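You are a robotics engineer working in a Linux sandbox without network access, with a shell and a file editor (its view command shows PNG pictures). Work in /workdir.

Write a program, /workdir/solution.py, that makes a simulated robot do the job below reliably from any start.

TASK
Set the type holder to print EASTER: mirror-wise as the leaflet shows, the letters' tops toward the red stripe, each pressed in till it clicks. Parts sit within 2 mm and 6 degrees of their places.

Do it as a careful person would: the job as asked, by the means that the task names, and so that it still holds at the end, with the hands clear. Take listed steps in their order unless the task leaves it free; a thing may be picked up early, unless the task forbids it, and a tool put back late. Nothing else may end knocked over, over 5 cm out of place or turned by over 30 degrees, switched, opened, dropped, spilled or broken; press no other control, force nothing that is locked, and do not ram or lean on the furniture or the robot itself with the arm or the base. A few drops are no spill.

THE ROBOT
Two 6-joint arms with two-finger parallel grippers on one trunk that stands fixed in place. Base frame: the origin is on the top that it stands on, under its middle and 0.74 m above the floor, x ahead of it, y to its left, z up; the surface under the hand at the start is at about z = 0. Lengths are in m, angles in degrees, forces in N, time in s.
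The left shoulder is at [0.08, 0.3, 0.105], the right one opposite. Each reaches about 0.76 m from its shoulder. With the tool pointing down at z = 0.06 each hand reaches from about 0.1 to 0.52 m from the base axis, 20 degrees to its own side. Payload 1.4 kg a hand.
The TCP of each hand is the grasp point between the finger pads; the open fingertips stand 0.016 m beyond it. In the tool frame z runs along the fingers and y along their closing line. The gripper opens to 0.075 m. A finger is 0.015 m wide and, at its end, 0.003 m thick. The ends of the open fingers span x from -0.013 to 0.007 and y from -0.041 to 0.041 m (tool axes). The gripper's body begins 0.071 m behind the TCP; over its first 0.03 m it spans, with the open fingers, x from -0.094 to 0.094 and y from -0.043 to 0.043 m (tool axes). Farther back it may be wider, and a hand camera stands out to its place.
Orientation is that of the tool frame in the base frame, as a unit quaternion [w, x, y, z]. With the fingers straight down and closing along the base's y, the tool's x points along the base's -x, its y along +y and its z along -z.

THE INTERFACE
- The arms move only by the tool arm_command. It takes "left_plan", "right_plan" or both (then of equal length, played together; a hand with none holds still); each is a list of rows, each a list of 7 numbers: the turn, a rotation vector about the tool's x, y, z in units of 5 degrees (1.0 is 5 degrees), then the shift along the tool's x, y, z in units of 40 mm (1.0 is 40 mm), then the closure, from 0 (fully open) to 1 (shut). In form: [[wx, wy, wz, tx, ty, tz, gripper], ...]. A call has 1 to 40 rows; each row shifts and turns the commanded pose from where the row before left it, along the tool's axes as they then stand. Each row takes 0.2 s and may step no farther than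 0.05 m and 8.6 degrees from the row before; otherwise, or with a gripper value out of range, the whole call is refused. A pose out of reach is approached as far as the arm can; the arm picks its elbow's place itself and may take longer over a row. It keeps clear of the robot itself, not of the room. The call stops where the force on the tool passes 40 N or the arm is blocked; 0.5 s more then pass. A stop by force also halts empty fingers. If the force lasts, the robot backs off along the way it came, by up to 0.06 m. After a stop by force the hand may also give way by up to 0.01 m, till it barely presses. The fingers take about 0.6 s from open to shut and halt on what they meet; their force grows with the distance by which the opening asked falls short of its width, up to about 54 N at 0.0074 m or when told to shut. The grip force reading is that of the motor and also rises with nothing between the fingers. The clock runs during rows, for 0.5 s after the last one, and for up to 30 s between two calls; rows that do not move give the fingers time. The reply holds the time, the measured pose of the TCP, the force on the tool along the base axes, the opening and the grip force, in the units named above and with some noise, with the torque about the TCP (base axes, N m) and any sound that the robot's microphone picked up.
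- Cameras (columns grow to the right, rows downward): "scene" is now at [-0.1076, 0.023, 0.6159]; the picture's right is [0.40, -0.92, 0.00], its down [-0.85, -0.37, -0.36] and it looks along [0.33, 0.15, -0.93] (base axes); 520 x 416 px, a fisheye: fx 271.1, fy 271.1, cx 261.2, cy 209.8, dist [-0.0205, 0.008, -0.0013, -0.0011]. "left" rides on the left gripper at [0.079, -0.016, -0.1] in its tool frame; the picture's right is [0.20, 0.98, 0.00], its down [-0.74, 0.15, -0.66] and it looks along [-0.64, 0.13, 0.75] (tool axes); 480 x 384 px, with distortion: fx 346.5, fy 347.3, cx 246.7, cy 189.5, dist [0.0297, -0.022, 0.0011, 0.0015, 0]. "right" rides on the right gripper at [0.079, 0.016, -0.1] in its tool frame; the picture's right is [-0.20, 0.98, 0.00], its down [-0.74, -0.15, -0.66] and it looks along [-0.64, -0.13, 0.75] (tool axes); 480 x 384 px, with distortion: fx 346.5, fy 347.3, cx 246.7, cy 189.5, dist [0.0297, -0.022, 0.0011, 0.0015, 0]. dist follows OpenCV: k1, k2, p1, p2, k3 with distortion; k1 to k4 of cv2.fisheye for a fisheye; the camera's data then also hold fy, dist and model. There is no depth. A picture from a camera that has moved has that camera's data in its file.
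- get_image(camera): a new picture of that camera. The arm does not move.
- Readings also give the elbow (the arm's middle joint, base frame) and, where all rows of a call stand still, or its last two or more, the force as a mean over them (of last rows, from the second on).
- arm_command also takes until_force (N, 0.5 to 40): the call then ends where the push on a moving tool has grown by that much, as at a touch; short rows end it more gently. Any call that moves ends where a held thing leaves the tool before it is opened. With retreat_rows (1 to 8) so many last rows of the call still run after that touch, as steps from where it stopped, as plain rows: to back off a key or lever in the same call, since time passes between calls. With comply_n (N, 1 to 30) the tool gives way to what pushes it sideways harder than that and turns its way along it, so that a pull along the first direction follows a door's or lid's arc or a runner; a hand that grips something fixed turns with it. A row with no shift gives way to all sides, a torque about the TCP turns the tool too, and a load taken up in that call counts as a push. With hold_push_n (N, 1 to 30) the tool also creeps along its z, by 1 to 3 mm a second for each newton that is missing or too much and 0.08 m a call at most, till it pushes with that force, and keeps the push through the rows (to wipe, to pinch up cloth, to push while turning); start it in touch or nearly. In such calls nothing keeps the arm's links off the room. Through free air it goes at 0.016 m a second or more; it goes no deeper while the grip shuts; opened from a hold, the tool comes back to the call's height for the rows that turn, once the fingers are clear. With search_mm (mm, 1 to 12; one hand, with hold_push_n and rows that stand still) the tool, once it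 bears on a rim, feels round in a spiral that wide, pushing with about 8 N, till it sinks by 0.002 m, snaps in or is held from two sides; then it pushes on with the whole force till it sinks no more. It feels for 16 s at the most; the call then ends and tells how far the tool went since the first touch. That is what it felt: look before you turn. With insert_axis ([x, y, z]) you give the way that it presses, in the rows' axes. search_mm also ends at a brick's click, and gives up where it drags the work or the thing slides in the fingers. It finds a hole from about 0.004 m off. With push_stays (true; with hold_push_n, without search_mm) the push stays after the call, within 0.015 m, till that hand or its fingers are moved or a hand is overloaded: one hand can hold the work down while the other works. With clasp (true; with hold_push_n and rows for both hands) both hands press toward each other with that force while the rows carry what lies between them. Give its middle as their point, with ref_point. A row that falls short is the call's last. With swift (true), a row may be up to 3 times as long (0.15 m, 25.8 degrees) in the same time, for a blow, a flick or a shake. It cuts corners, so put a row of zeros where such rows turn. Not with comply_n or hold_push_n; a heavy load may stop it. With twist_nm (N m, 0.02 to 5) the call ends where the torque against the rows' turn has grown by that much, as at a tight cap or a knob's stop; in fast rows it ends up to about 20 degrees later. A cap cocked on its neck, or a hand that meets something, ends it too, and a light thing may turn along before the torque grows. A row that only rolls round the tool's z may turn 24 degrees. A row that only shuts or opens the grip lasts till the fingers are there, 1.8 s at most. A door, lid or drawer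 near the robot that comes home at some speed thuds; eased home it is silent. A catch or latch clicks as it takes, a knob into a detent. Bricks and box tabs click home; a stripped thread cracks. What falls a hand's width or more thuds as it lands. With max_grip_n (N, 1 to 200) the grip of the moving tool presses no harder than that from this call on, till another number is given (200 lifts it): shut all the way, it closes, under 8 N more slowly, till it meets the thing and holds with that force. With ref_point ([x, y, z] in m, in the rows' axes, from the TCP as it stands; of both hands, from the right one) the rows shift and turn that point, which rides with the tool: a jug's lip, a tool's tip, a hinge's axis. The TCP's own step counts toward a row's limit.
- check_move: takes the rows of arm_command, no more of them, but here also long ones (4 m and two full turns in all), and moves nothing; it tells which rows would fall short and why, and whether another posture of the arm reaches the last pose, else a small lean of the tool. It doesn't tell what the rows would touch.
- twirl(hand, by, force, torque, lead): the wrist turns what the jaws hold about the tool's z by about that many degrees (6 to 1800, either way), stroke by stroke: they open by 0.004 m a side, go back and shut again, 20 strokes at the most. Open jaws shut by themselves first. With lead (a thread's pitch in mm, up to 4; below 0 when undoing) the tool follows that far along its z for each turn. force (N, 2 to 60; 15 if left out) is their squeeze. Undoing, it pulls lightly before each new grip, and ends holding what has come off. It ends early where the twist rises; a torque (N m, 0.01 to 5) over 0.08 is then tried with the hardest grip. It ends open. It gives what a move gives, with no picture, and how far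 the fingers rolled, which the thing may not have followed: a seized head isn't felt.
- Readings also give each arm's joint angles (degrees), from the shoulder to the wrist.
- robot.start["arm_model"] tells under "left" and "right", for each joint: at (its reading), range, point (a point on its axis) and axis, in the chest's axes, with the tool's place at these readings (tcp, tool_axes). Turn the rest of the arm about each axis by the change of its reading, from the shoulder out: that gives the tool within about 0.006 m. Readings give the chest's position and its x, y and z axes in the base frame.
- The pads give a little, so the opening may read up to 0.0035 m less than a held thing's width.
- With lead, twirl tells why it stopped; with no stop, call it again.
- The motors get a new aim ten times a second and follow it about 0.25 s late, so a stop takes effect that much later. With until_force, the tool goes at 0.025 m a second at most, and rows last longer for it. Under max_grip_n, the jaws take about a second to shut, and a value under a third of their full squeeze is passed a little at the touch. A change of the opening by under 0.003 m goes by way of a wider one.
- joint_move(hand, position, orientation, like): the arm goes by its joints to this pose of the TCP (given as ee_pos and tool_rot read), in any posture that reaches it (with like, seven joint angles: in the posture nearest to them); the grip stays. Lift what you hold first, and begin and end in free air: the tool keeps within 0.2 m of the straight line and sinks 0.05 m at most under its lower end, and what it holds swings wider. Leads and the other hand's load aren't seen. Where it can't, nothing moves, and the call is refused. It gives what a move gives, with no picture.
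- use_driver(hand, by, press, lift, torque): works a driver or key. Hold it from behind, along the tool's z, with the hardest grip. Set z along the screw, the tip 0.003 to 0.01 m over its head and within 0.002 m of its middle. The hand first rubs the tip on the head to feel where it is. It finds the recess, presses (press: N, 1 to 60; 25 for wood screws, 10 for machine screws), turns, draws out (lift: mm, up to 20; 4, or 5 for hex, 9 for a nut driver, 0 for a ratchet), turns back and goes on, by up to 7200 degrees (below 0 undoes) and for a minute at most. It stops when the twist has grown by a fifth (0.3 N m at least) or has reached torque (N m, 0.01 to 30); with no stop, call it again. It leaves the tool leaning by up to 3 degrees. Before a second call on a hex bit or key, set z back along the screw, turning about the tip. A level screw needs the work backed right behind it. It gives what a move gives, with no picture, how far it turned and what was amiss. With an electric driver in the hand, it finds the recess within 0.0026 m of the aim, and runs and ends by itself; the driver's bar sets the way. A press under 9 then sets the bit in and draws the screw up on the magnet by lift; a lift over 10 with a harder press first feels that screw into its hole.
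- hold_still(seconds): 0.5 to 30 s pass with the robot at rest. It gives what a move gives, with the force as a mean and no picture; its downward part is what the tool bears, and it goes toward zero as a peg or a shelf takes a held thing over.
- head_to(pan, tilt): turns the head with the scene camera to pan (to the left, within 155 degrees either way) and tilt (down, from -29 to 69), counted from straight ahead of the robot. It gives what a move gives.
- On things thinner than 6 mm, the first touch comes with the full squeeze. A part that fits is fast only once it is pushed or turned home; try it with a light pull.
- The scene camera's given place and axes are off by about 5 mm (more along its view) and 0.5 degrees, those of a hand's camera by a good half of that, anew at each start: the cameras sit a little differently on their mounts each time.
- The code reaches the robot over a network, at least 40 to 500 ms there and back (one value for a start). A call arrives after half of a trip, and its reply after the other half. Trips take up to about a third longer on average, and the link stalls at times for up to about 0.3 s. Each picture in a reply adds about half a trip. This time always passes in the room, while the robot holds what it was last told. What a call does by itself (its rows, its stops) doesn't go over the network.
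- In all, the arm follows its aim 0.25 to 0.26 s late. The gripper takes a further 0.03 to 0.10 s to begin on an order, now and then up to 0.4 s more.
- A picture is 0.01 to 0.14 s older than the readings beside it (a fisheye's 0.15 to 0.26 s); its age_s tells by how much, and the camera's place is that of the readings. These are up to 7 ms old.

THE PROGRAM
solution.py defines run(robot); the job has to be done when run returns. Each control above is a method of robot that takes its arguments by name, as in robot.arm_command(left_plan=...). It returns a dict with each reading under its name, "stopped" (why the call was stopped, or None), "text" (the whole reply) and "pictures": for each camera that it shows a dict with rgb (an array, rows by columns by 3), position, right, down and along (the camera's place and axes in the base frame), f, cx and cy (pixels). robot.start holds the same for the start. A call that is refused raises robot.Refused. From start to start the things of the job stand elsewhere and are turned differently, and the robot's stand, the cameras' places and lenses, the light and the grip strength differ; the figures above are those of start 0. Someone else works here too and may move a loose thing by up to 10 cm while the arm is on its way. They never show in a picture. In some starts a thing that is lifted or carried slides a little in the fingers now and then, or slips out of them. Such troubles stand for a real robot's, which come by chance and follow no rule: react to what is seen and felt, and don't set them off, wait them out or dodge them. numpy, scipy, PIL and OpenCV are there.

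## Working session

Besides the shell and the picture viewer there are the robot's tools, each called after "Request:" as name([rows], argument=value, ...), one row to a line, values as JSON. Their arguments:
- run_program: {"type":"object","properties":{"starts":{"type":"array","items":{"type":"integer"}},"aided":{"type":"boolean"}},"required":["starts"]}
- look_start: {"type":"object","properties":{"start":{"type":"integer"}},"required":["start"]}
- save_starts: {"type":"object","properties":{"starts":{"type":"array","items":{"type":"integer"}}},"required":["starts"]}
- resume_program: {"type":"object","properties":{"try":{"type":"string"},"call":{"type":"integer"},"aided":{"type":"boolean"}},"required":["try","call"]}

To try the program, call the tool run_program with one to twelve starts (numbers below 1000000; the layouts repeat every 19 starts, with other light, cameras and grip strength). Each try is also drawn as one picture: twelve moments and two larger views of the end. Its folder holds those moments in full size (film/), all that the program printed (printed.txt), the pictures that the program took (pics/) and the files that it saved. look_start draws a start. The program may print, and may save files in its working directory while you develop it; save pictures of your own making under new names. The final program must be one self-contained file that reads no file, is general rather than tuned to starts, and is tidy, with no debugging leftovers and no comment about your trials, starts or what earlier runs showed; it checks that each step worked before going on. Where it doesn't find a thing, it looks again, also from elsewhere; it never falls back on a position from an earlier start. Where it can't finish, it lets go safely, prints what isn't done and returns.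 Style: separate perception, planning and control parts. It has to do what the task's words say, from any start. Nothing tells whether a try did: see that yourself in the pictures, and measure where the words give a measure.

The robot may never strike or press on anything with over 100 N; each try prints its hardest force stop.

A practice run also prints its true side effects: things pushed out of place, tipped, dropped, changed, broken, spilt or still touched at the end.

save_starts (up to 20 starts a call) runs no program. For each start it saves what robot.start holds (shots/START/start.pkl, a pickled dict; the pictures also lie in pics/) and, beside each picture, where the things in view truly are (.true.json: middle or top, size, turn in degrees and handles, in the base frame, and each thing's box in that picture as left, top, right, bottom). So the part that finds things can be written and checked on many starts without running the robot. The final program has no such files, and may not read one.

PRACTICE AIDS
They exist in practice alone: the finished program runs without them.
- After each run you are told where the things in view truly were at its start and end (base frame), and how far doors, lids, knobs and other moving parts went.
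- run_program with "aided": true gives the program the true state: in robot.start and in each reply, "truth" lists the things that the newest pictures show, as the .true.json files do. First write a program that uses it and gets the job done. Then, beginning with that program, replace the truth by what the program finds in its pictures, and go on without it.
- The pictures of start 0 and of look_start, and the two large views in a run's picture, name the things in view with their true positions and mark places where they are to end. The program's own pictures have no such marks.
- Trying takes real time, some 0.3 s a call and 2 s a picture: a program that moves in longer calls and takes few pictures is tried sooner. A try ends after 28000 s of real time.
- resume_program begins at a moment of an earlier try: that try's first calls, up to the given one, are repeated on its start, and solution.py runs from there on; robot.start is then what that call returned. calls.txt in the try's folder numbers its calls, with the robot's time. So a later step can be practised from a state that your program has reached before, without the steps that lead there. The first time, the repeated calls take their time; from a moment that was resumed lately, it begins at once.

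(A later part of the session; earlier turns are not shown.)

```bash
cd /workdir; sed -n 326,342p dev/p7_control.py; cat dev/p3_perception.py
```

```text
            return poses_of(self.world.blocks, letter) + poses_of(self.world.blocks, UNKNOWN)

        yield from ((pose, 2) for pose in likely_poses())
        self.survey()
        yield from ((pose, 3) for pose in likely_poses())
        for place in by_nearness(map(shift, filter(self.world.is_in_work_area, self.SEARCH_PLACES))):
            hand = self.go_to_see(place, height=OVERVIEW)
            for pose in poses_of(spot_blocks(hand.look(), hand.camera, self.world), letter) if hand else ():
                yield pose, 2

    def find(self, letter, near):
        """A loose block of this letter: where the scene picture has one, else anywhere on the table."""
        for pose, patience in self.hints(letter, near):
            block = self.inspect(pose, letter, patience)
            if block:
                return block
        self.chooser.setbacks += 4
# ======================================================================================
# Perception of single things.
# ======================================================================================

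USUAL_WHITE = (0.04, 0.03)  # the chroma of grey things, till a camera's own is measured


class View:
    """One picture, with its lens, its colour channels and the pixels that something hides."""

    def __init__(self, picture, white=USUAL_WHITE):
        self.white = np.array(white, np.float32)
        self.rgb = picture["rgb"].astype(np.float32)
        axes = np.array([picture[name] for name in ("right", "down", "along")]).T
        self.read_pose = pose_of(Rotation.from_matrix(axes).as_matrix(), picture["position"])
        self.focal = np.array([picture["f"], picture.get("fy", picture["f"])])
        self.centre = np.array([picture["cx"], picture["cy"]])
        self.dist = np.array(picture.get("dist", np.zeros(5)), float)
        self.fisheye = picture.get("model") == "fisheye"
        self.hidden = np.ones(self.rgb.shape[:2], np.uint8)
        self.hidden[3:-3, 3:-3] = 0
        self.channels = {}

    def project(self, points):
        """Pixels of points that are given in the camera's frame."""
        flat = points[..., :2] / np.maximum(points[..., 2:], 0.01)
        squared = np.sum(flat * flat, -1, keepdims=True)
        if self.fisheye:
            radius = np.sqrt(squared) + 1e-9
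            angle = np.arctan(radius)
            flat = flat * angle * np.polyval([*self.dist[::-1], 1], angle ** 2) / radius
        else:
            k1, k2, p1, p2, k3 = self.dist
            squared = np.minimum(squared, 1.5)
            tangential = 2 * flat * (flat @ [p2, p1])[..., None] + squared * [p2, p1]
            flat = flat * np.polyval([k3, k2, k1, 1], squared) + tangential
        return flat * self.focal + self.centre

    def rays(self, pixels):
        """Directions of pixels in the camera's frame."""
        flat = ((np.asarray(pixels, float) - self.centre) / self.focal).reshape(-1, 1, 2)
        undistort = cv2.fisheye.undistortPoints if self.fisheye else cv2.undistortPoints
        flat = undistort(flat, np.eye(3), self.dist).reshape(-1, 2)
        return unit(np.c_[flat, np.ones(len(flat))])

    def on_level(self, camera, pixels, height):
        """Where the rays of pixels meet a level plane, for a camera at this pose."""
        rays = self.rays(pixels) @ camera[:3, :3].T
        return camera[:3, 3] + rays * ((height - camera[2, 3]) / np.minimum(rays[:, 2:], -1e-3))

    def outline(self, points, grow=0):
        """The mask of a convex body with these corners (camera frame), grown by some pixels."""
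        mask = np.zeros_like(self.hidden)
        hull = cv2.convexHull(np.round(np.clip(self.project(points), -4000, 4000)).astype(np.int32))
        cv2.fillConvexPoly(mask, hull, 1)
        if grow:
            cv2.polylines(mask, [hull], True, 1, 2 * grow)
        return mask

    def smooth(self):
        return cv2.GaussianBlur(self.rgb, (0, 0), 0.6)

    def chroma(self):
        return -np.diff(np.log(self.smooth + 12), axis=2) - self.white

    def channel(self, cue):
        """An image that is high where the picture is light, dark, grey, red or of a letter's colour."""
        if cue not in self.channels:
            if cue in BODY_CHROMA:
                hue = unit(BODY_CHROMA[cue])
                values = self.chroma @ hue - 0.7 * np.abs(self.chroma @ [-hue[1], hue[0]])
            elif cue == "grey":
                values = -self.chroma @ unit(WOOD_CHROMA)
            elif cue == "any":
                values = 0.6 * np.log(self.smooth + 12)
            elif cue == "red":
                values = np.log(self.smooth + 25) @ [1, -0.5, -0.5]
            else:
                values = np.sqrt(self.smooth.mean(2) + 10) * {"light": 0.2, "dark": -0.2}[cue]
            self.channels[cue] = values.astype(np.float32)
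        return self.channels[cue]

    def unlike_wood(self):
        share = np.clip(self.chroma @ WOOD_CHROMA / (WOOD_CHROMA @ WOOD_CHROMA), 0, 1)
        return np.clip((np.linalg.norm(self.chroma - share[..., None] * WOOD_CHROMA, axis=2) - 0.05) / 0.06, 0, 1)

    def likeness(self, letter):
        """From 0 to 1: whether each pixel has the colour of this letter's body."""
        colour = np.array(BODY_CHROMA[letter])
        hue = unit(colour)
        depth = self.chroma @ hue / np.linalg.norm(colour)
        off_hue = np.degrees(np.abs(np.arctan2(self.chroma @ [-hue[1], hue[0]], self.chroma @ hue)))
        likeness = np.clip((depth - 0.42) / 0.16, 0, 1) * np.clip((22 - off_hue) / 8, 0, 1) * self.unlike_wood
        return likeness.astype(np.float32)


def sample(image, pixels):
    """An image's values at pixels that lie between the grid's points."""
    flat = np.asarray(pixels, np.float32).reshape(len(pixels), -1, 2)
    values = cv2.remap(image, flat, None, cv2.INTER_LINEAR, borderMode=cv2.BORDER_REPLICATE)
    return values.reshape(np.shape(pixels)[:-1] + image.shape[2:])


@dataclass
class Fit:
    """A pose in the camera's frame, with the share and the number of its edge points that were seen."""

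    pose: np.ndarray
    support: float = 0.0
    count: int = 0


def projected_edges(view, edges, pose):
    """The pixels of edge points and the edges' inward normals in the picture."""
    pixels = view.project(apply(pose, edges.points))
    along, inward = (view.project(apply(pose, edges.points + 0.1 * MM * way)) - pixels
                     for way in (edges.along, edges.inward))
    normals = unit(along)[:, ::-1] * [1, -1]
    return pixels, normals * np.where(np.sum(normals * inward, 1) < 0, -1, 1)[:, None]


def edge_rises(view, cues, pixels, normals, span):
    """How much each point's cue rises over a span along its normal, at each of its pixels (second axis)."""
    rises = np.zeros(pixels.shape[:2])
    for cue in set(cues):
        at, normal = pixels[cues == cue], normals[cues == cue, None]
        rise = sum(way * sample(view.channel(cue), at + way * span / 2 * normal + aside * normal[..., ::-1] * [1, -1])
                   for way in (1, -1) for aside in (-1, 0, 1)) / 3
        rises[cues == cue] = np.linalg.norm(rise, axis=2) if cue == "any" else rise
    return rises


def find_edges(view, edges, pose, reach, hidden):
    """Looks across each visible edge point for the picture's edge, up to reach pixels away."""
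    hidden = hidden.astype(np.float32)
    pixels, normals = projected_edges(view, edges, pose)
    usable = (sample(hidden, pixels) == 0) & ((edges.cue != "any") | (reach < 4.5))
    edges, pixels, normals = edges[usable], pixels[usable], normals[usable]
    if not len(pixels):
        return edges, pixels, normals, np.zeros(0)
    steps = np.arange(-reach - 0.5, reach + 0.6, 0.5)
    across = pixels[:, None] + steps[:, None] * normals[:, None]
    rise = edge_rises(view, edges.cue, across, normals, 2)
    before, middle, after = rise[:, :-2], rise[:, 1:-1], rise[:, 2:]
    offsets = steps[1:-1]
    peaks = (middle > before) & (middle >= after) & (middle > 0)
    peaks &= sample(hidden, across[:, 1:-1]) == 0
    best = np.arange(len(pixels)), np.argmax(peaks * middle * np.exp(-(offsets / reach) ** 2), 1)
    bend = np.minimum(before[best] - 2 * middle[best] + after[best], -1e-6)
    offset = offsets[best[1]] + np.clip(0.25 * (before[best] - after[best]) / bend, -0.25, 0.25)
    strength = peaks[best] * np.clip((middle[best] - 0.02) / 0.1, 0, 1)
    return edges, pixels + offset[:, None] * normals, normals, strength


def fit_edges(view, edges_at, start, spread, reaches, hidden):
    """Moves a pose till the object's edges lie on the picture's.

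    edges_at gives the edges for a pose; spread says how far the pose may be from start
    (turns and shifts along the object's axes).
    """
    pose = start
    stiffness = 1 / np.r_[np.radians(spread[:3]), spread[3:]]
    nudges = [twist_pose(1e-5 * axis) for axis in np.eye(6)]
    for reach in reaches:
        edges, found, normals, strength = find_edges(view, edges_at(pose), pose, reach, hidden)
        if np.sum(strength) < 8:
            return Fit(pose)

        def misses(at):
            return np.sum((view.project(apply(at, edges.points)) - found) * normals, 1)

        for scale in reach * np.array([0.6, 0.35, 0.25]):
            miss = misses(pose)
            slopes = np.array([misses(pose @ nudge) - miss for nudge in nudges]).T / 1e-5
            weights = strength / (1 + (miss / scale) ** 2) ** 2 / (1 + scale) ** 2
            information = slopes.T * weights @ slopes
            pull = slopes.T @ (weights * miss) + stiffness ** 2 * pose_twist(inverse(start) @ pose)
            pose = pose @ twist_pose(-np.linalg.solve(information + np.diag(stiffness ** 2), pull))
    seen = (np.abs(misses(pose)) < 1) & (strength > 0.2)
    return Fit(pose, seen.mean(), int(seen.sum()))


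def seated_mask(view, holder, slots, grow):
    """The pixels of the blocks in these slots; holder is the holder's pose in the camera's frame."""
    mask = np.zeros_like(view.hidden)
    for slot in slots:
        corners = apply(seated_pose(holder, slot), box_corners(SLOT_DEPTH * Z - BLOCK_HALF, BLOCK_HALF))
        mask |= view.outline(corners, grow)
    return mask


def holder_edges(view, filled, holder):
    """The holder's edges that the seated blocks leave in sight and, from close up, their letters."""
    pixels = view.project(apply(holder, HOLDER_EDGES.points))
    edges = HOLDER_EDGES[sample(seated_mask(view, holder, filled, 2), pixels) == 0]
    for slot in filled:
        middle = seated_pose(np.eye(4), slot)[:3, 3]
        eye = inverse(holder)[:3, 3] - middle
        if STROKE_RADIUS * view.focal[0] / np.linalg.norm(eye) > 1.5:
            edges += glyph_edges(WORD[slot], eye)[::3].shifted(middle)
    return edges


def holder_evidence(view, filled, pose, hidden):
    """Rises with each of the holder's edge points that shows at this pose, and falls with each that doesn't."""
    return np.sum(find_edges(view, holder_edges(view, filled, pose), pose, 2, hidden)[3] - 0.35)


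def fit_holder(view, guess, doubt, filled=(), covered=0):
    """The holder's pose in the camera's frame, from a guess that may be off by doubt (m)."""
    spread = np.array([350, 350, 400, 1, 1, 1]) * min(doubt, 10 * MM)
    pixels = max(3.0, 2.5 * doubt * view.focal[0] / np.linalg.norm(guess[:3, 3]))
    edges_at, hidden = functools.partial(holder_edges, view, filled), view.hidden | covered
    start = fit_edges(view, lambda _: STRIPE_EDGES, guess, spread, np.geomspace(pixels, 2, 5),
                      hidden | seated_mask(view, guess, filled, 2)).pose
    slides = np.linspace(-1.5, 1.5, 1 + 2 * int(doubt / (3 * MM))) * doubt if doubt > 3 * MM else [0]
    starts = [start @ shift(slide * X) for slide in slides] + [guess] * bool(filled)
    poses = [fit_edges(view, edges_at, pose, spread, np.geomspace(min(pixels, 10), 1.5, 6), hidden).pose
             for pose in starts]
    best = max(poses, key=lambda pose: holder_evidence(view, filled, pose, hidden))
    return fit_edges(view, edges_at, best, spread, (2.5, 1.5, 1.5), hidden)


def is_off_by_a_slot(view, fit, filled, covered):
    """Whether the picture suits the holder better one slot along, as all slots look alike."""
    pitch = SLOT_MIDDLES[0] - SLOT_MIDDLES[1]
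    rivals = [fit_edges(view, functools.partial(holder_edges, view, filled), fit.pose @ shift(way * pitch),
                        np.repeat([0.3, 0.5 * MM], 3), (1.5,), view.hidden | covered) for way in (1, -1)]
    return any(rival.count > fit.count + 8 and rival.support > fit.support + 0.05 for rival in rivals)


def white_point(view, holder):
    """The chroma of the grey holder, whose pose in the camera's frame is given."""
    rim = np.c_[np.linspace(-1, 1, 60) * 90 * MM, np.full(60, -21 * MM), np.zeros(60)]
    pixels = view.project(apply(holder, rim))
    pixels = pixels[(sample(view.hidden, pixels) == 0) & (sample(view.rgb, pixels).max(1) < 245)]
    return view.white + np.median(sample(view.chroma, pixels), 0) if len(pixels) > 15 else view.white


def hide_hand(view, tool, opening):
    """Marks the pixels of the hand's own parts; tool is the tool's pose in the camera's frame."""
    for part in finger_parts(opening) + [box_corners(*HAND_BODY)]:
        view.hidden |= view.outline(apply(tool, part), 3)


def locate_tool(view, tool, opening):
    """Corrects the tool's pose in the frame of its camera by the two fingertips, or gives None."""
    apexes = apply(tool, [(FINGER_APEX + opening / 2 * Y) * [1, side, 1] for side in (1, -1)])
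    grey = view.channel("dark") + 3 * view.channel("grey")
    steps = np.arange(-36, 36.1, 0.5)
    found = []
    for apex in apexes:
        pixel, inner = view.project(np.array([apex, apex - 10 * MM * tool[:3, 2]]))
        ahead = unit(pixel - inner)
        grid = pixel + steps[:, None, None] * ahead + steps[None, :, None] * (ahead[::-1] * [1, -1])
        patch = sample(grey, grid)
        finger, ground = np.percentile(patch[:30], 90), np.median(patch[-40:])
        labels = ndimage.label(patch > (finger + ground) / 2)[0]
        rows, columns = np.nonzero(labels == labels[0, np.argmax(ndimage.uniform_filter1d(patch[0], 15))])
        end = rows >= rows.max() - 3
        if finger - ground < 0.3 or np.ptp(columns[end]) > 24 or rows.max() > len(steps) - 10:
            return None
        found.append(grid[rows.max(), round(columns[end].mean())])
    solution = least_squares(lambda offset: (view.project(apexes + offset * MM) - found).ravel(), np.zeros(3))
    if np.abs(solution.fun).max() > 2.5 or np.linalg.norm(solution.x) > 12:
        return None
    return shift(solution.x * MM) @ tool


def face_match(view, letter, pose):
    """From -1 to 1: whether the picture is darker on the letter than right beside it, in any light."""
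    pixels = view.project(apply(pose, glyph_probes(letter)))
    shown = ~sample(view.hidden, pixels).any(0)
    if face_shown(pose) < 0.2 or shown.mean() < 0.4:
        return 0.0
    ink, pad = np.log(sample(view.smooth, pixels[:, shown]).mean(2) + 12)
    return np.mean(np.clip((pad - ink) / 0.3, -1, 1))


def reads_as(view, letter, pose):
    """Whether the letter shows at this pose, and better so than upside down."""
    match = face_match(view, letter, pose)
    return match > 0.75 and (letter in TURNABLE or match > face_match(view, letter, pose @ turn(Z, 180)) + 0.1)


def shows_letter(view, letter, seat):
    """Whether this letter sits at a seat, which is given in the camera's frame."""
    fit = fit_edges(view, lambda pose: glyph_edges(letter, inverse(pose)[:3, 3]), seat, np.repeat([1.0, 0.5 * MM], 3),
                    (3, 2, 1.5), view.hidden)
    return is_near(fit.pose, seat, 2 * MM, 6) and reads_as(view, letter, fit.pose)


def body_mask(view, pose, window):
    """The pixels of a window (two slices) that the coloured body of a block would fill."""
    mask = np.zeros(view.hidden[window].shape, np.uint8)
    layers = [(BODY_BOX, 1), (PAD_BOX, 0)] if face_shown(pose) > 0 else [(BODY_BOX, 1)]
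    for box, value in layers:
        corners = view.project(apply(pose, box_corners(*box))) - (window[1].start, window[0].start)
        cv2.fillConvexPoly(mask, cv2.convexHull(np.round(corners * 8).astype(np.int32)), value, shift=3)
    return mask


def mask_middle(mask):
    moments = cv2.moments(mask)
    return np.array([moments["m10"], moments["m01"]]) / max(moments["m00"], 1e-6)


def fit_block(view, letter, guess, reach):
    """The block near a guess of its pose in the camera's frame, or None; reach is in pixels."""
    fit = fit_edges(view, functools.partial(block_edges, letter), guess, np.repeat([6, 4 * MM], 3),
                    np.geomspace(reach, 1.5, 6), view.hidden)
    if fit.count < 30 or fit.support < 0.55:
        return None
    quality = fit.support + (face_match(view, letter, fit.pose) - 0.5) * (face_shown(fit.pose) > 0.25)
    return Block(letter, fit.pose, True, reads_as(view, letter, fit.pose), quality)


def window_round(view, point):
    """The part of the picture (two slices) in which a block at a point of the camera's frame lies."""
    radius = 42 * MM * view.focal[0] / np.linalg.norm(point)
    middle = np.clip(view.project(point)[::-1], 0, view.hidden.shape)
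    return tuple(slice(max(0, int(at - radius)), int(at + radius)) for at in middle)


def slide_onto_edges(view, letter, pose, reach):
    """A block's pose shifted across the picture, by up to reach pixels, to where its edges suit best."""
    edges = block_edges(letter, pose)[::2]
    pixels, normals = projected_edges(view, edges, pose)
    slides = box_grid([-reach] * 2, [reach] * 2, [int(reach) + 1] * 2)
    tried = pixels[:, None] + slides
    suits = np.clip(edge_rises(view, edges.cue, tried, normals, 3) / 0.2, -1, 1) * (sample(view.hidden, tried) == 0)
    return shift(np.r_[slides[np.argmax(suits.sum(0))] / view.focal * pose[2, 3], 0]) @ pose


def follow_block(view, letter, guess, axis):
    """The block near where it was, though it may have slid, or turned about an axis; or None."""
    def exceeds(block, with_letter, without):
        return block is not None and block.quality > (with_letter if face_shown(block.pose) > 0.35 else without)

    found = [fit_block(view, letter, guess, 8)]
    if not exceeds(found[0], 1.2, 0.85):
        for angle in (0, 12, -12, 24, -24, 36, -36):
            start = slide_onto_edges(view, letter, turn(axis, angle, guess[:3, 3]) @ guess, 36)
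            found.append(fit_block(view, letter, start, 8))
    best = max(filter(None, found), key=lambda block: block.quality, default=None)
    return best if exceeds(best, 0.95, 0.62) else None


def settle_stand(block, sightings):
    """The block set on whichever face suits all these pictures, given as (view, camera), best."""
    def fits(pose):
        for view, camera in sightings:
            fit = fit_block(view, block.letter, slide_onto_edges(view, block.letter, inverse(camera) @ pose, 24), 8)
            if fit:
                yield Block(block.letter, camera @ fit.pose, True, fit.read, fit.quality)

    body = shift(np.mean(BODY_BOX, 0))
    rivals = [list(fits(block.pose @ body @ rest @ turn(Z, yaw) @ inverse(body)))
              for rest in RESTING for yaw in (0, 90, 180, 270)]
    best = max(rivals, key=lambda seen: sum(fit.quality for fit in seen))
    return max(best, key=lambda fit: (fit.read, fit.quality), default=block)


def recognise_block(view, camera, world, letter, blob):
    """The block that explains a blob of its colour in a hand's picture, or None."""
    middle, to_camera = mask_middle(blob), inverse(camera)
    start = view.on_level(camera, middle, 20 * MM)[0]
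    floor = world.floor_height(start)
    window = window_round(view, apply(to_camera, start))
    shown, observed = 1 - view.hidden[window], blob[window]

    def overlap(pose):
        predicted = body_mask(view, pose, window) & shown
        return np.sum(predicted & observed) / max(1, np.sum(predicted | observed))

    def guesses(rests):
        """The likeliest poses in the camera's frame for a block that rests in one of these ways."""
        ranked = []
        for rest, yaw in itertools.product(range(len(rests)), range(0, 360, 10)):
            pose = turn(Z, yaw) @ rests[rest]
            height, aim = floor + half_height(pose), middle
            for _ in range(3):
                pose[:3, 3] = view.on_level(camera, aim, height)[0]
                aim = aim + mask_middle(observed) - mask_middle(body_mask(view, to_camera @ pose, window) & shown)
            guess = to_camera @ pose
            ranked.append((overlap(guess) + 0.3 * face_match(view, letter, guess), rest, yaw, guess))
        chosen = []
        for _, rest, yaw, guess in sorted(ranked, key=lambda item: -item[0]):
            if len(chosen) < 20 and not any(rest == other and abs(wrap(yaw - at)) < 25 for other, at, _ in chosen):
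                chosen.append((rest, yaw, guess))
        return [guess for _, _, guess in chosen]

    blocks = []
    for rests in (RESTING, LEANING):
        for guess in guesses(rests):
            block = fit_block(view, letter, guess, 8)
            if block and overlap(block.pose) > 0.55 and share_shown(view, block.pose) > 0.75:
                block.quality += overlap(block.pose)
                block.pose = camera @ block.pose
                afloat = abs(block.place[2] - half_height(block.pose) - world.floor_height(block.place))
                block.quality -= min(max(0, afloat - 7 * MM) / (50 * MM), 0.3)
                blocks.append(block)
                if block.quality > 2.2:
                    return block
        if letter not in WORD or any(block.quality > 1.7 for block in blocks):
            break
    return max(blocks, key=lambda block: block.quality, default=None)


def share_shown(view, pose):
    """How much of a block at this pose in the camera's frame is in the picture and not hidden."""
    return np.mean(sample(view.hidden, view.project(apply(pose, box_grid(-BLOCK_HALF, BLOCK_HALF, (4, 4, 4))))) == 0)


def coloured_blobs(view, letter, excluded):
    labels, count = ndimage.label(ndimage.binary_opening((view.likeness(letter) > 0.5) & (excluded == 0)))
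    sizes = np.bincount(labels.ravel())
    return [(labels == label).astype(np.uint8) for label in range(1, count + 1) if sizes[label] > 40]


def leaflet_mask(view, camera, world):
    """The pixels of the leaflet, whose print looks like the holder and the blocks."""
    if world.leaflet is not None:
        sheet = box_grid([-LEAFLET_SIZE[0] / 2, 10 * MM, 0], [LEAFLET_SIZE[0] / 2, LEAFLET_SIZE[1], 0], (12, 12, 1))
        sheet = apply(inverse(camera) @ world.leaflet @ turn(X, LEAFLET_LEAN), sheet)
        if np.any(sheet[:, 2] > 0.03):
            return view.outline(sheet[sheet[:, 2] > 0.03])
    return np.zeros_like(view.hidden)


def fixture_mask(view, camera, world, grow):
    """The pixels whose colours are not those of loose blocks: stripe, seated letters and leaflet."""
    holder = inverse(camera) @ world.holder
    stripe = STRIPE_MIDDLE + box_corners(-np.r_[STRIPE_HALF, 0], np.r_[STRIPE_HALF, 0])
    return (view.outline(apply(holder, stripe), grow) | seated_mask(view, holder, world.filled, grow)
            | leaflet_mask(view, camera, world))


def blocks_in_view(view, camera, world, place, radius):
    """The loose blocks round a place in a hand's picture, the best seen last."""
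    blocks, excluded = [], view.hidden | fixture_mask(view, camera, world, 4)
    for letter in BODY_CHROMA:
        for blob in coloured_blobs(view, letter, excluded):
            rough = view.on_level(camera, mask_middle(blob), 20 * MM)[0]
            area = blob.sum() * (np.linalg.norm(rough - camera[:3, 3]) / view.focal[0]) ** 2
            if 60 * MM * MM < area < 1800 * MM * MM and level_distance(rough, place) < radius:
                blocks.append(recognise_block(view, camera, world, letter, blob))
    return sorted(filter(None, blocks), key=lambda block: block.quality)
```

```bash
cd /workdir; cat dev/p0_doc.py dev/p1_geometry.py; cat dev/p5_arm.py; cat dev/dbg.py
```

```text
"""Sets a word in a type holder with two arms.

The scene camera finds the holder and the letter blocks roughly. Each hand learns its own errors
from a few looks at the holder, and measures a block by fitting its shape to the hand's picture.
A block that can't be seated as it lies is put down and taken anew. It goes into its slot corner
first, slides along the rim till the walls guide it, and is pressed till it clicks.

The parts, in this order: geometry, shapes, the state of the table, perception, the arms' errors,
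planning, control.
"""
import functools
import itertools
from dataclasses import dataclass, field

import cv2
import numpy as np
from scipy import ndimage
from scipy.optimize import least_squares
from scipy.spatial.transform import Rotation

# ======================================================================================
# Geometry. Poses are 4 x 4 matrices or arrays of them; lengths are in m, angles in degrees.
# ======================================================================================

MM = 0.001
X, Y, Z = np.eye(3)


def unit(vectors):
    vectors = np.asarray(vectors, float)
    return vectors / np.maximum(np.linalg.norm(vectors, axis=-1, keepdims=True), 1e-12)


def pose_of(rotation=np.eye(3), position=(0, 0, 0)):
    pose = np.zeros(np.broadcast_shapes(np.shape(rotation)[:-2], np.shape(position)[:-1]) + (4, 4))
    pose[..., :3, :3], pose[..., :3, 3], pose[..., 3, 3] = rotation, position, 1
    return pose


def shift(offset):
    return pose_of(position=offset)


def turn(axis, degrees, about=(0, 0, 0)):
    cross, angle = np.cross(np.eye(3), axis), np.radians(degrees)[..., None, None]
    rotation = np.eye(3) + np.sin(angle) * cross + (1 - np.cos(angle)) * (cross @ cross)
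    return pose_of(rotation, about - rotation @ about)


def inverse(pose):
    rotation = np.swapaxes(pose[..., :3, :3], -1, -2)
    return pose_of(rotation, -(rotation @ pose[..., :3, 3:])[..., 0])


def apply(pose, points):
    offset = pose[..., None, :3, 3] if np.ndim(points) > 1 else pose[..., :3, 3]
    return np.asarray(points, float) @ np.swapaxes(pose[..., :3, :3], -1, -2) + offset


def twist_pose(twist):
    """The pose for a rotation vector (radians) and a shift."""
    return pose_of(cv2.Rodrigues(np.array(twist[:3], float))[0], twist[3:6])


def pose_twist(pose):
    return np.concatenate([Rotation.from_matrix(pose[..., :3, :3]).as_rotvec(), pose[..., :3, 3]], -1)


def pose_gap(first, second):
    """Distance and angle between two poses."""
    twist = pose_twist(inverse(first) @ second)
    return np.linalg.norm(twist[..., 3:], axis=-1), np.degrees(np.linalg.norm(twist[..., :3], axis=-1))


def is_near(first, second, distance, angle):
    return bool(np.all(np.array(pose_gap(first, second)) < (distance, angle)))


def level_distance(first, second):
    return np.linalg.norm(np.subtract(first, second)[..., :2], axis=-1)


def angle_about(axis, start, end):
    """The turn about axis that brings start nearest to end."""
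    across = np.sum(start * end, -1) - np.sum(start * axis, -1) * np.sum(end * axis, -1)
    return np.degrees(np.arctan2(np.sum(np.cross(start, end) * axis, -1), across))


def wrap(degrees):
    return (degrees + 180) % 360 - 180


def levelled(pose, height):
    """The pose stood upright at a height."""
    return shift([*pose[:2, 3], height]) @ turn(Z, angle_about(Z, X, pose[:3, 0]))


def box_corners(low, high):
    return np.array(list(itertools.product(*zip(low, high))), float)


def box_grid(low, high, counts):
    return np.array(list(itertools.product(*map(np.linspace, low, high, counts))))


def tool_pose(position, yaw, pitch=0.0):
    """Fingers down; the hand's camera looks toward yaw, and the more steeply with more pitch."""
    return shift(position) @ turn(Z, yaw) @ turn(Y, 180 + pitch)


class Kinematics:
    """One arm: a turntable, three parallel joints and a two-axis wrist."""

    def __init__(self, model, chest):
        moving = [i for i, axis in enumerate(model["axis"]) if np.any(axis)]
        self.at = np.array(model["at"])[moving]
        self.limits = np.array(model["range"])[moving]
        self.points = apply(chest, np.array(model["point"])[moving])
        self.axes = unit(np.array(model["axis"])[moving]) @ chest[:3, :3].T
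        rotation = Rotation.from_matrix(np.array(model["tool_axes"]).T).as_matrix()
        self.tool = chest @ pose_of(rotation, model["tcp"])
        self.wrist = self.points[5] + self.axes[5] * ((self.points[4] - self.points[5]) @ self.axes[5])

    def links(self, joints):
        """How far each link has moved from the model's posture."""
        angles = np.moveaxis(joints - self.at, -1, 0)
        return list(itertools.accumulate(map(turn, self.axes, angles, self.points), np.matmul))

    def forward(self, joints):
        return self.links(joints)[-1] @ self.tool

    def solve(self, tool):
        """The joint angles for a pose of the tool, elbow up; NaN where it is too far off."""
        points, axes, normal = self.points, self.axes, self.axes[1]
        motion = tool @ inverse(self.tool)
        swing = angle_about(axes[0], self.wrist - points[0], apply(motion, self.wrist) - points[0])
        motion = turn(axes[0], -swing, points[0]) @ motion
        roll_axis = motion[..., :3, :3] @ axes[5]
        pitch = angle_about(normal, axes[5], roll_axis)
        pitched = turn(normal, pitch)
        bend = angle_about(apply(pitched, axes[4]), apply(pitched, axes[5]), roll_axis)
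        rest = turn(axes[4], -bend) @ inverse(pitched) @ motion
        roll = angle_about(axes[5], axes[4], rest[..., :3, :3] @ axes[4])

        span = apply(motion, self.wrist) + apply(pitched, points[3] - self.wrist) - points[1]
        upper, fore = points[2] - points[1], points[3] - points[2]
        a, b, c = (np.linalg.norm(side, axis=-1) for side in (upper, fore, span))
        cosine = (c * c - a * a - b * b) / (2 * a * b)
        elbow = np.degrees(np.arccos(np.where(np.abs(cosine) < 1, cosine, np.nan)))
        elbow -= angle_about(normal, upper, fore)
        shoulder = angle_about(normal, upper + apply(turn(normal, elbow), fore), span)
        return wrap(self.at + np.stack([swing, shoulder, elbow, pitch - shoulder - elbow, bend, roll], -1))

    def margin(self, joints):
        """How many degrees the joint nearest to its end has left; a stretched arm counts as at an end."""
        room = np.minimum(joints - self.limits[:, 0], self.limits[:, 1] - joints).min(-1)
        upper, fore = np.diff(self.points[1:4], axis=0)
        bend = np.radians(joints[..., 2] - self.at[2] + angle_about(self.axes[1], upper, fore))
        reserve = 2 * np.linalg.norm(upper) * (1 - np.cos(bend / 2))
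        return np.nan_to_num(np.minimum(room, reserve / (2 * MM) - 3), nan=-90.0)
# ======================================================================================
# The arms' errors.
# ======================================================================================


class Arm:
    """Where an arm truly is at its readings.

    Sightings of the holder teach it the joints' offsets and sag, how the camera sits on its mount
    and where the arm's foot stands.
    """

    # The usual size of each of these errors, and that of a sighting's noise.
    SPREAD = np.r_[[3] * 6, [5] * 6, np.radians([0.3] * 3), [3 * MM] * 3, np.radians([1] * 3), [8 * MM] * 3]
    NOISE = np.r_[np.radians([0.3] * 3), [0.8 * MM] * 3]
    WEIGHT = np.array([-40, 0, -130]) * MM  # the hand's centre of mass in the tool's frame

    def __init__(self, kinematics, mount):
        self.kinematics, self.mount = kinematics, mount
        self.tool_in_camera = inverse(mount)
        self.errors = np.zeros(len(self.SPREAD))
        self.sightings = []

    def droop(self, joints, errors):
        """How far the joints truly are beyond their readings."""
        links = self.kinematics.links(joints)
        weight = apply(links[-1] @ self.kinematics.tool, self.WEIGHT)
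        levers = [np.sum(np.cross(weight - apply(link, point), -Z) * (link[..., :3, :3] @ axis), -1)
                  for link, point, axis in zip(links, self.kinematics.points, self.kinematics.axes)]
        return errors[:6] + errors[6:12] * np.stack(levers, -1)

    def camera(self, joints, errors=None):
        errors = self.errors if errors is None else errors
        flange = self.kinematics.forward(joints + self.droop(joints, errors))
        return twist_pose(errors[18:]) @ flange @ self.mount @ twist_pose(errors[12:18])

    def tool(self, joints):
        return self.camera(joints) @ self.tool_in_camera

    def joints(self, tool):
        """The readings at which the tool truly has this pose."""
        held = self.mount @ twist_pose(self.errors[12:18]) @ self.tool_in_camera
        true = self.kinematics.solve(inverse(twist_pose(self.errors[18:])) @ tool @ inverse(held))
        return true - self.droop(true - self.droop(true, self.errors), self.errors)

    def margin(self, tool):
        return self.kinematics.margin(self.joints(tool))

    def learn(self, joints, holder, seen):
        """Takes in a sighting of the holder; gives how badly the sightings agree (1 is usual)."""
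        self.sightings.append((joints, inverse(holder), seen))
        all_joints, backs, seens = map(np.array, zip(*self.sightings))

        def misses(scaled):
            twists = pose_twist(backs @ self.camera(all_joints, scaled * self.SPREAD) @ seens)
            return np.r_[(twists / self.NOISE).ravel(), scaled]

        solution = least_squares(misses, self.errors / self.SPREAD, max_nfev=6)
        self.errors = solution.x * self.SPREAD
        return np.sqrt(2 * solution.cost / (6 * len(self.sightings)))

    def unlearn(self):
        self.errors, self.sightings = np.zeros_like(self.errors), []

    def points(self, joints, opening, load=None):
        """Points on the hand, its camera and its wrist, and on a block at load in the tool's frame."""
        camera = apply(inverse(self.tool_in_camera), box_grid(*CAMERA_BODY, (3, 3, 2)))
        riding = [hand_points(round(opening, 3)), camera]
        if load is not None:
            riding.append(apply(load, box_grid(-BLOCK_HALF, BLOCK_HALF, (3, 3, 2))))
        kinematics = self.kinematics
        outward, up = unit(kinematics.points[[4, 3]] - kinematics.wrist)
        wrist = kinematics.wrist + box_grid(*WRIST_BODY, (4, 2, 2)) @ [outward, np.cross(up, outward), up]
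        link = twist_pose(self.errors[18:]) @ kinematics.links(joints + self.droop(joints, self.errors))[3]
        return np.concatenate([apply(self.tool(joints), np.concatenate(riding)), apply(link, wrist)], -2)

    def fixtures(self):
        return [(twist_pose(self.errors[18:]) @ pose, half) for pose, half in ROBOT_BOXES]

# ---- debug wrappers ----
import pickle,time,traceback
np.set_printoptions(precision=1, suppress=True, linewidth=220)
def dbg(*a):
    with open('dbg.txt','a') as f: print(*a,file=f)
def tw(T): return pose_twist(T)*[57.3,57.3,57.3,1e3,1e3,1e3]
def desc(T): return '(%.0f,%.0f,%.0f y%d p%d)'%(*(T[:3,3]*1e3),round(angle_about(Z,Y,T[:3,1])),round(angle_about(T[:3,1],-Z,T[:3,2])))
LOG=[]; CALLS=[0]; JOB=[]
def wrapf(owner,name,after):
    f=owner[name] if isinstance(owner,dict) else getattr(owner,name)
    def g(*a,**k):
        r=f(*a,**k); after(r,*a,**k); return r
    if isinstance(owner,dict): owner[name]=g
    else: setattr(owner,name,g)
def before(owner,name,fn):
    f=getattr(owner,name)
    def g(*a,**k):
        fn(*a,**k); return f(*a,**k)
    setattr(owner,name,g)
def _cmd(r,h,rows,**o):
    x=h.reply; extra=[l for l in x['text'].split('\n') if not l.startswith(('left_','right_','time','chest','head','left joints','right joints','stopped'))]
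    dbg('    #%d %.0fs'%(CALLS[0],x['time_s']),h.side[0],len(rows),{k:v for k,v in o.items() if k!='insert_axis'} or '',desc(h.tool),'F',x[h.side+'_contact_force'],'gap %.1f'%(h.opening*1e3),(r or '')[:110],*extra)
wrapf(Hand,'command',_cmd)
wrapf(Hand,'travel',lambda r,h,w,T,*a,**k: dbg('   travel',h.side,desc(T),r,*([tw(inverse(T)@h.tool)] if r else [])))
def _look(r,h):
    import copy
    LOG.append(dict(n=CALLS[0],side=h.side,pic=LASTPIC[0],camera=h.camera,tool=h.arm.tool_in_camera,opening=h.opening,white=h.white,load=copy.deepcopy(h.load and vars(h.load)),world=copy.deepcopy({**vars(JOB[0].world),'blocks':[vars(b) for b in JOB[0].world.blocks]})))
LASTPIC=[None]
wrapf(Hand,'look',_look)
wrapf(Arm,'learn',lambda r,a,j,H,seen: dbg('   learn %.2f'%r))
wrapf(globals(),'shows_holder',lambda r,f,**k: dbg('   #%d holder %.2f %d'%(CALLS[0],f.support,f.count),r))
wrapf(globals(),'follow_block',lambda r,v,l,g,*a: dbg('   #%d follow'%CALLS[0],l,r and ('%.2f'%r.quality,r.read),*([tw(inverse(g)@r.pose)] if r else [])))
wrapf(globals(),'blocks_in_view',lambda r,*a: dbg('   #%d seen'%CALLS[0],*['%s%s%.2f%s'%(b.letter,'+' if b.read else '?',b.quality,tw(b.pose)) for b in r]))
wrapf(Lookout,'survey',lambda r,j: dbg('  survey',tw(j.world.holder)[2:5],j.world.board is not None,j.world.leaflet is not None,*['%s(%.0f,%.0f)'%(b.letter,*b.place[:2]*1e3) for b in j.world.blocks]))
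wrapf(Insertion,'measure',lambda r,j,v: dbg('   block',tw(r),'load',tw(j.hand.load_in_tool)[3:],'face %.2f'%face_match(v,j.letter,j.hand.load.pose)))
wrapf(globals(),'corner_offset',lambda r,*a: dbg('   corner',r*1e3))
wrapf(globals(),'shows_letter',lambda r,v,l,s: dbg('   shows',l,r,'%.2f'%face_match(v,l,s)))
wrapf(globals(),'settle_stand',lambda r,b,s: dbg('   settled',len(s),'%.2f'%r.quality,r.read,r.place*1e3,'face',r.pose[:3,2],'y',r.pose[:3,1]))
wrapf(Insertion,'steer',lambda r,*a: dbg('   steer',r))
for c,ns in ((Job,('pick','deliver','seat','put_down','give_up','proofread')),(Lookout,('find','calibrate','inspect_neighbours')),(Insertion,('slide_in','press_home'))):
    for n in ns: before(c,n,lambda j,*a,n=n,**k: dbg(' ',n.upper(),*[x if isinstance(x,(int,str,np.ndarray)) and np.size(x)<3 else getattr(x,'letter','') for x in a]))
class Spy:
    def __init__(s,r): s.r=r; s.start=r.start; s.Refused=r.Refused
    def __getattr__(s,n):
        f=getattr(s.r,n)
        def g(**k):
            CALLS[0]+=1; x=f(**k)
            if n!='arm_command' and x.get('heard'): dbg('   HEARD in',n,x['heard'])
            if n=='get_image':
                LASTPIC[0]=x['pictures'][k['camera']]
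                if k['camera']=='scene': LOG.append(dict(n=CALLS[0],side='scene',pic=LASTPIC[0],filled=set(JOB[0].world.filled)))
                if 'truth' in x: LOG.append(dict(n=CALLS[0],side='truth',truth=x['truth']))
            if n=='check_move' and any('short' in key and v for key,v in x.items()): dbg('   check:',x['text'][:500].replace('\n',' | '))
            return x
        return g
_print=print
def print(*a,**k):
    if 'file' in k: return _print(*a,**k)
    _print(*a); dbg('PRINT',*a)
def run(robot):
    t=time.process_time()
    try:
        JOB.append(Job(Spy(robot))); JOB[0].run()
    except Exception: dbg(traceback.format_exc()); raise
    finally:
        dbg('cpu',time.process_time()-t)
        for e in LOG:
            if 'pic' in e: e['pic']={**e['pic'],'rgb':cv2.imencode('.png',np.asarray(e['pic']['rgb']))[1]}
        pickle.dump(robot.start,open('start.pkl','wb'))
        for k in range(0,len(LOG),80): pickle.dump(LOG[k:k+80],open('log%02d.pkl'%(k//80),'wb'))
```

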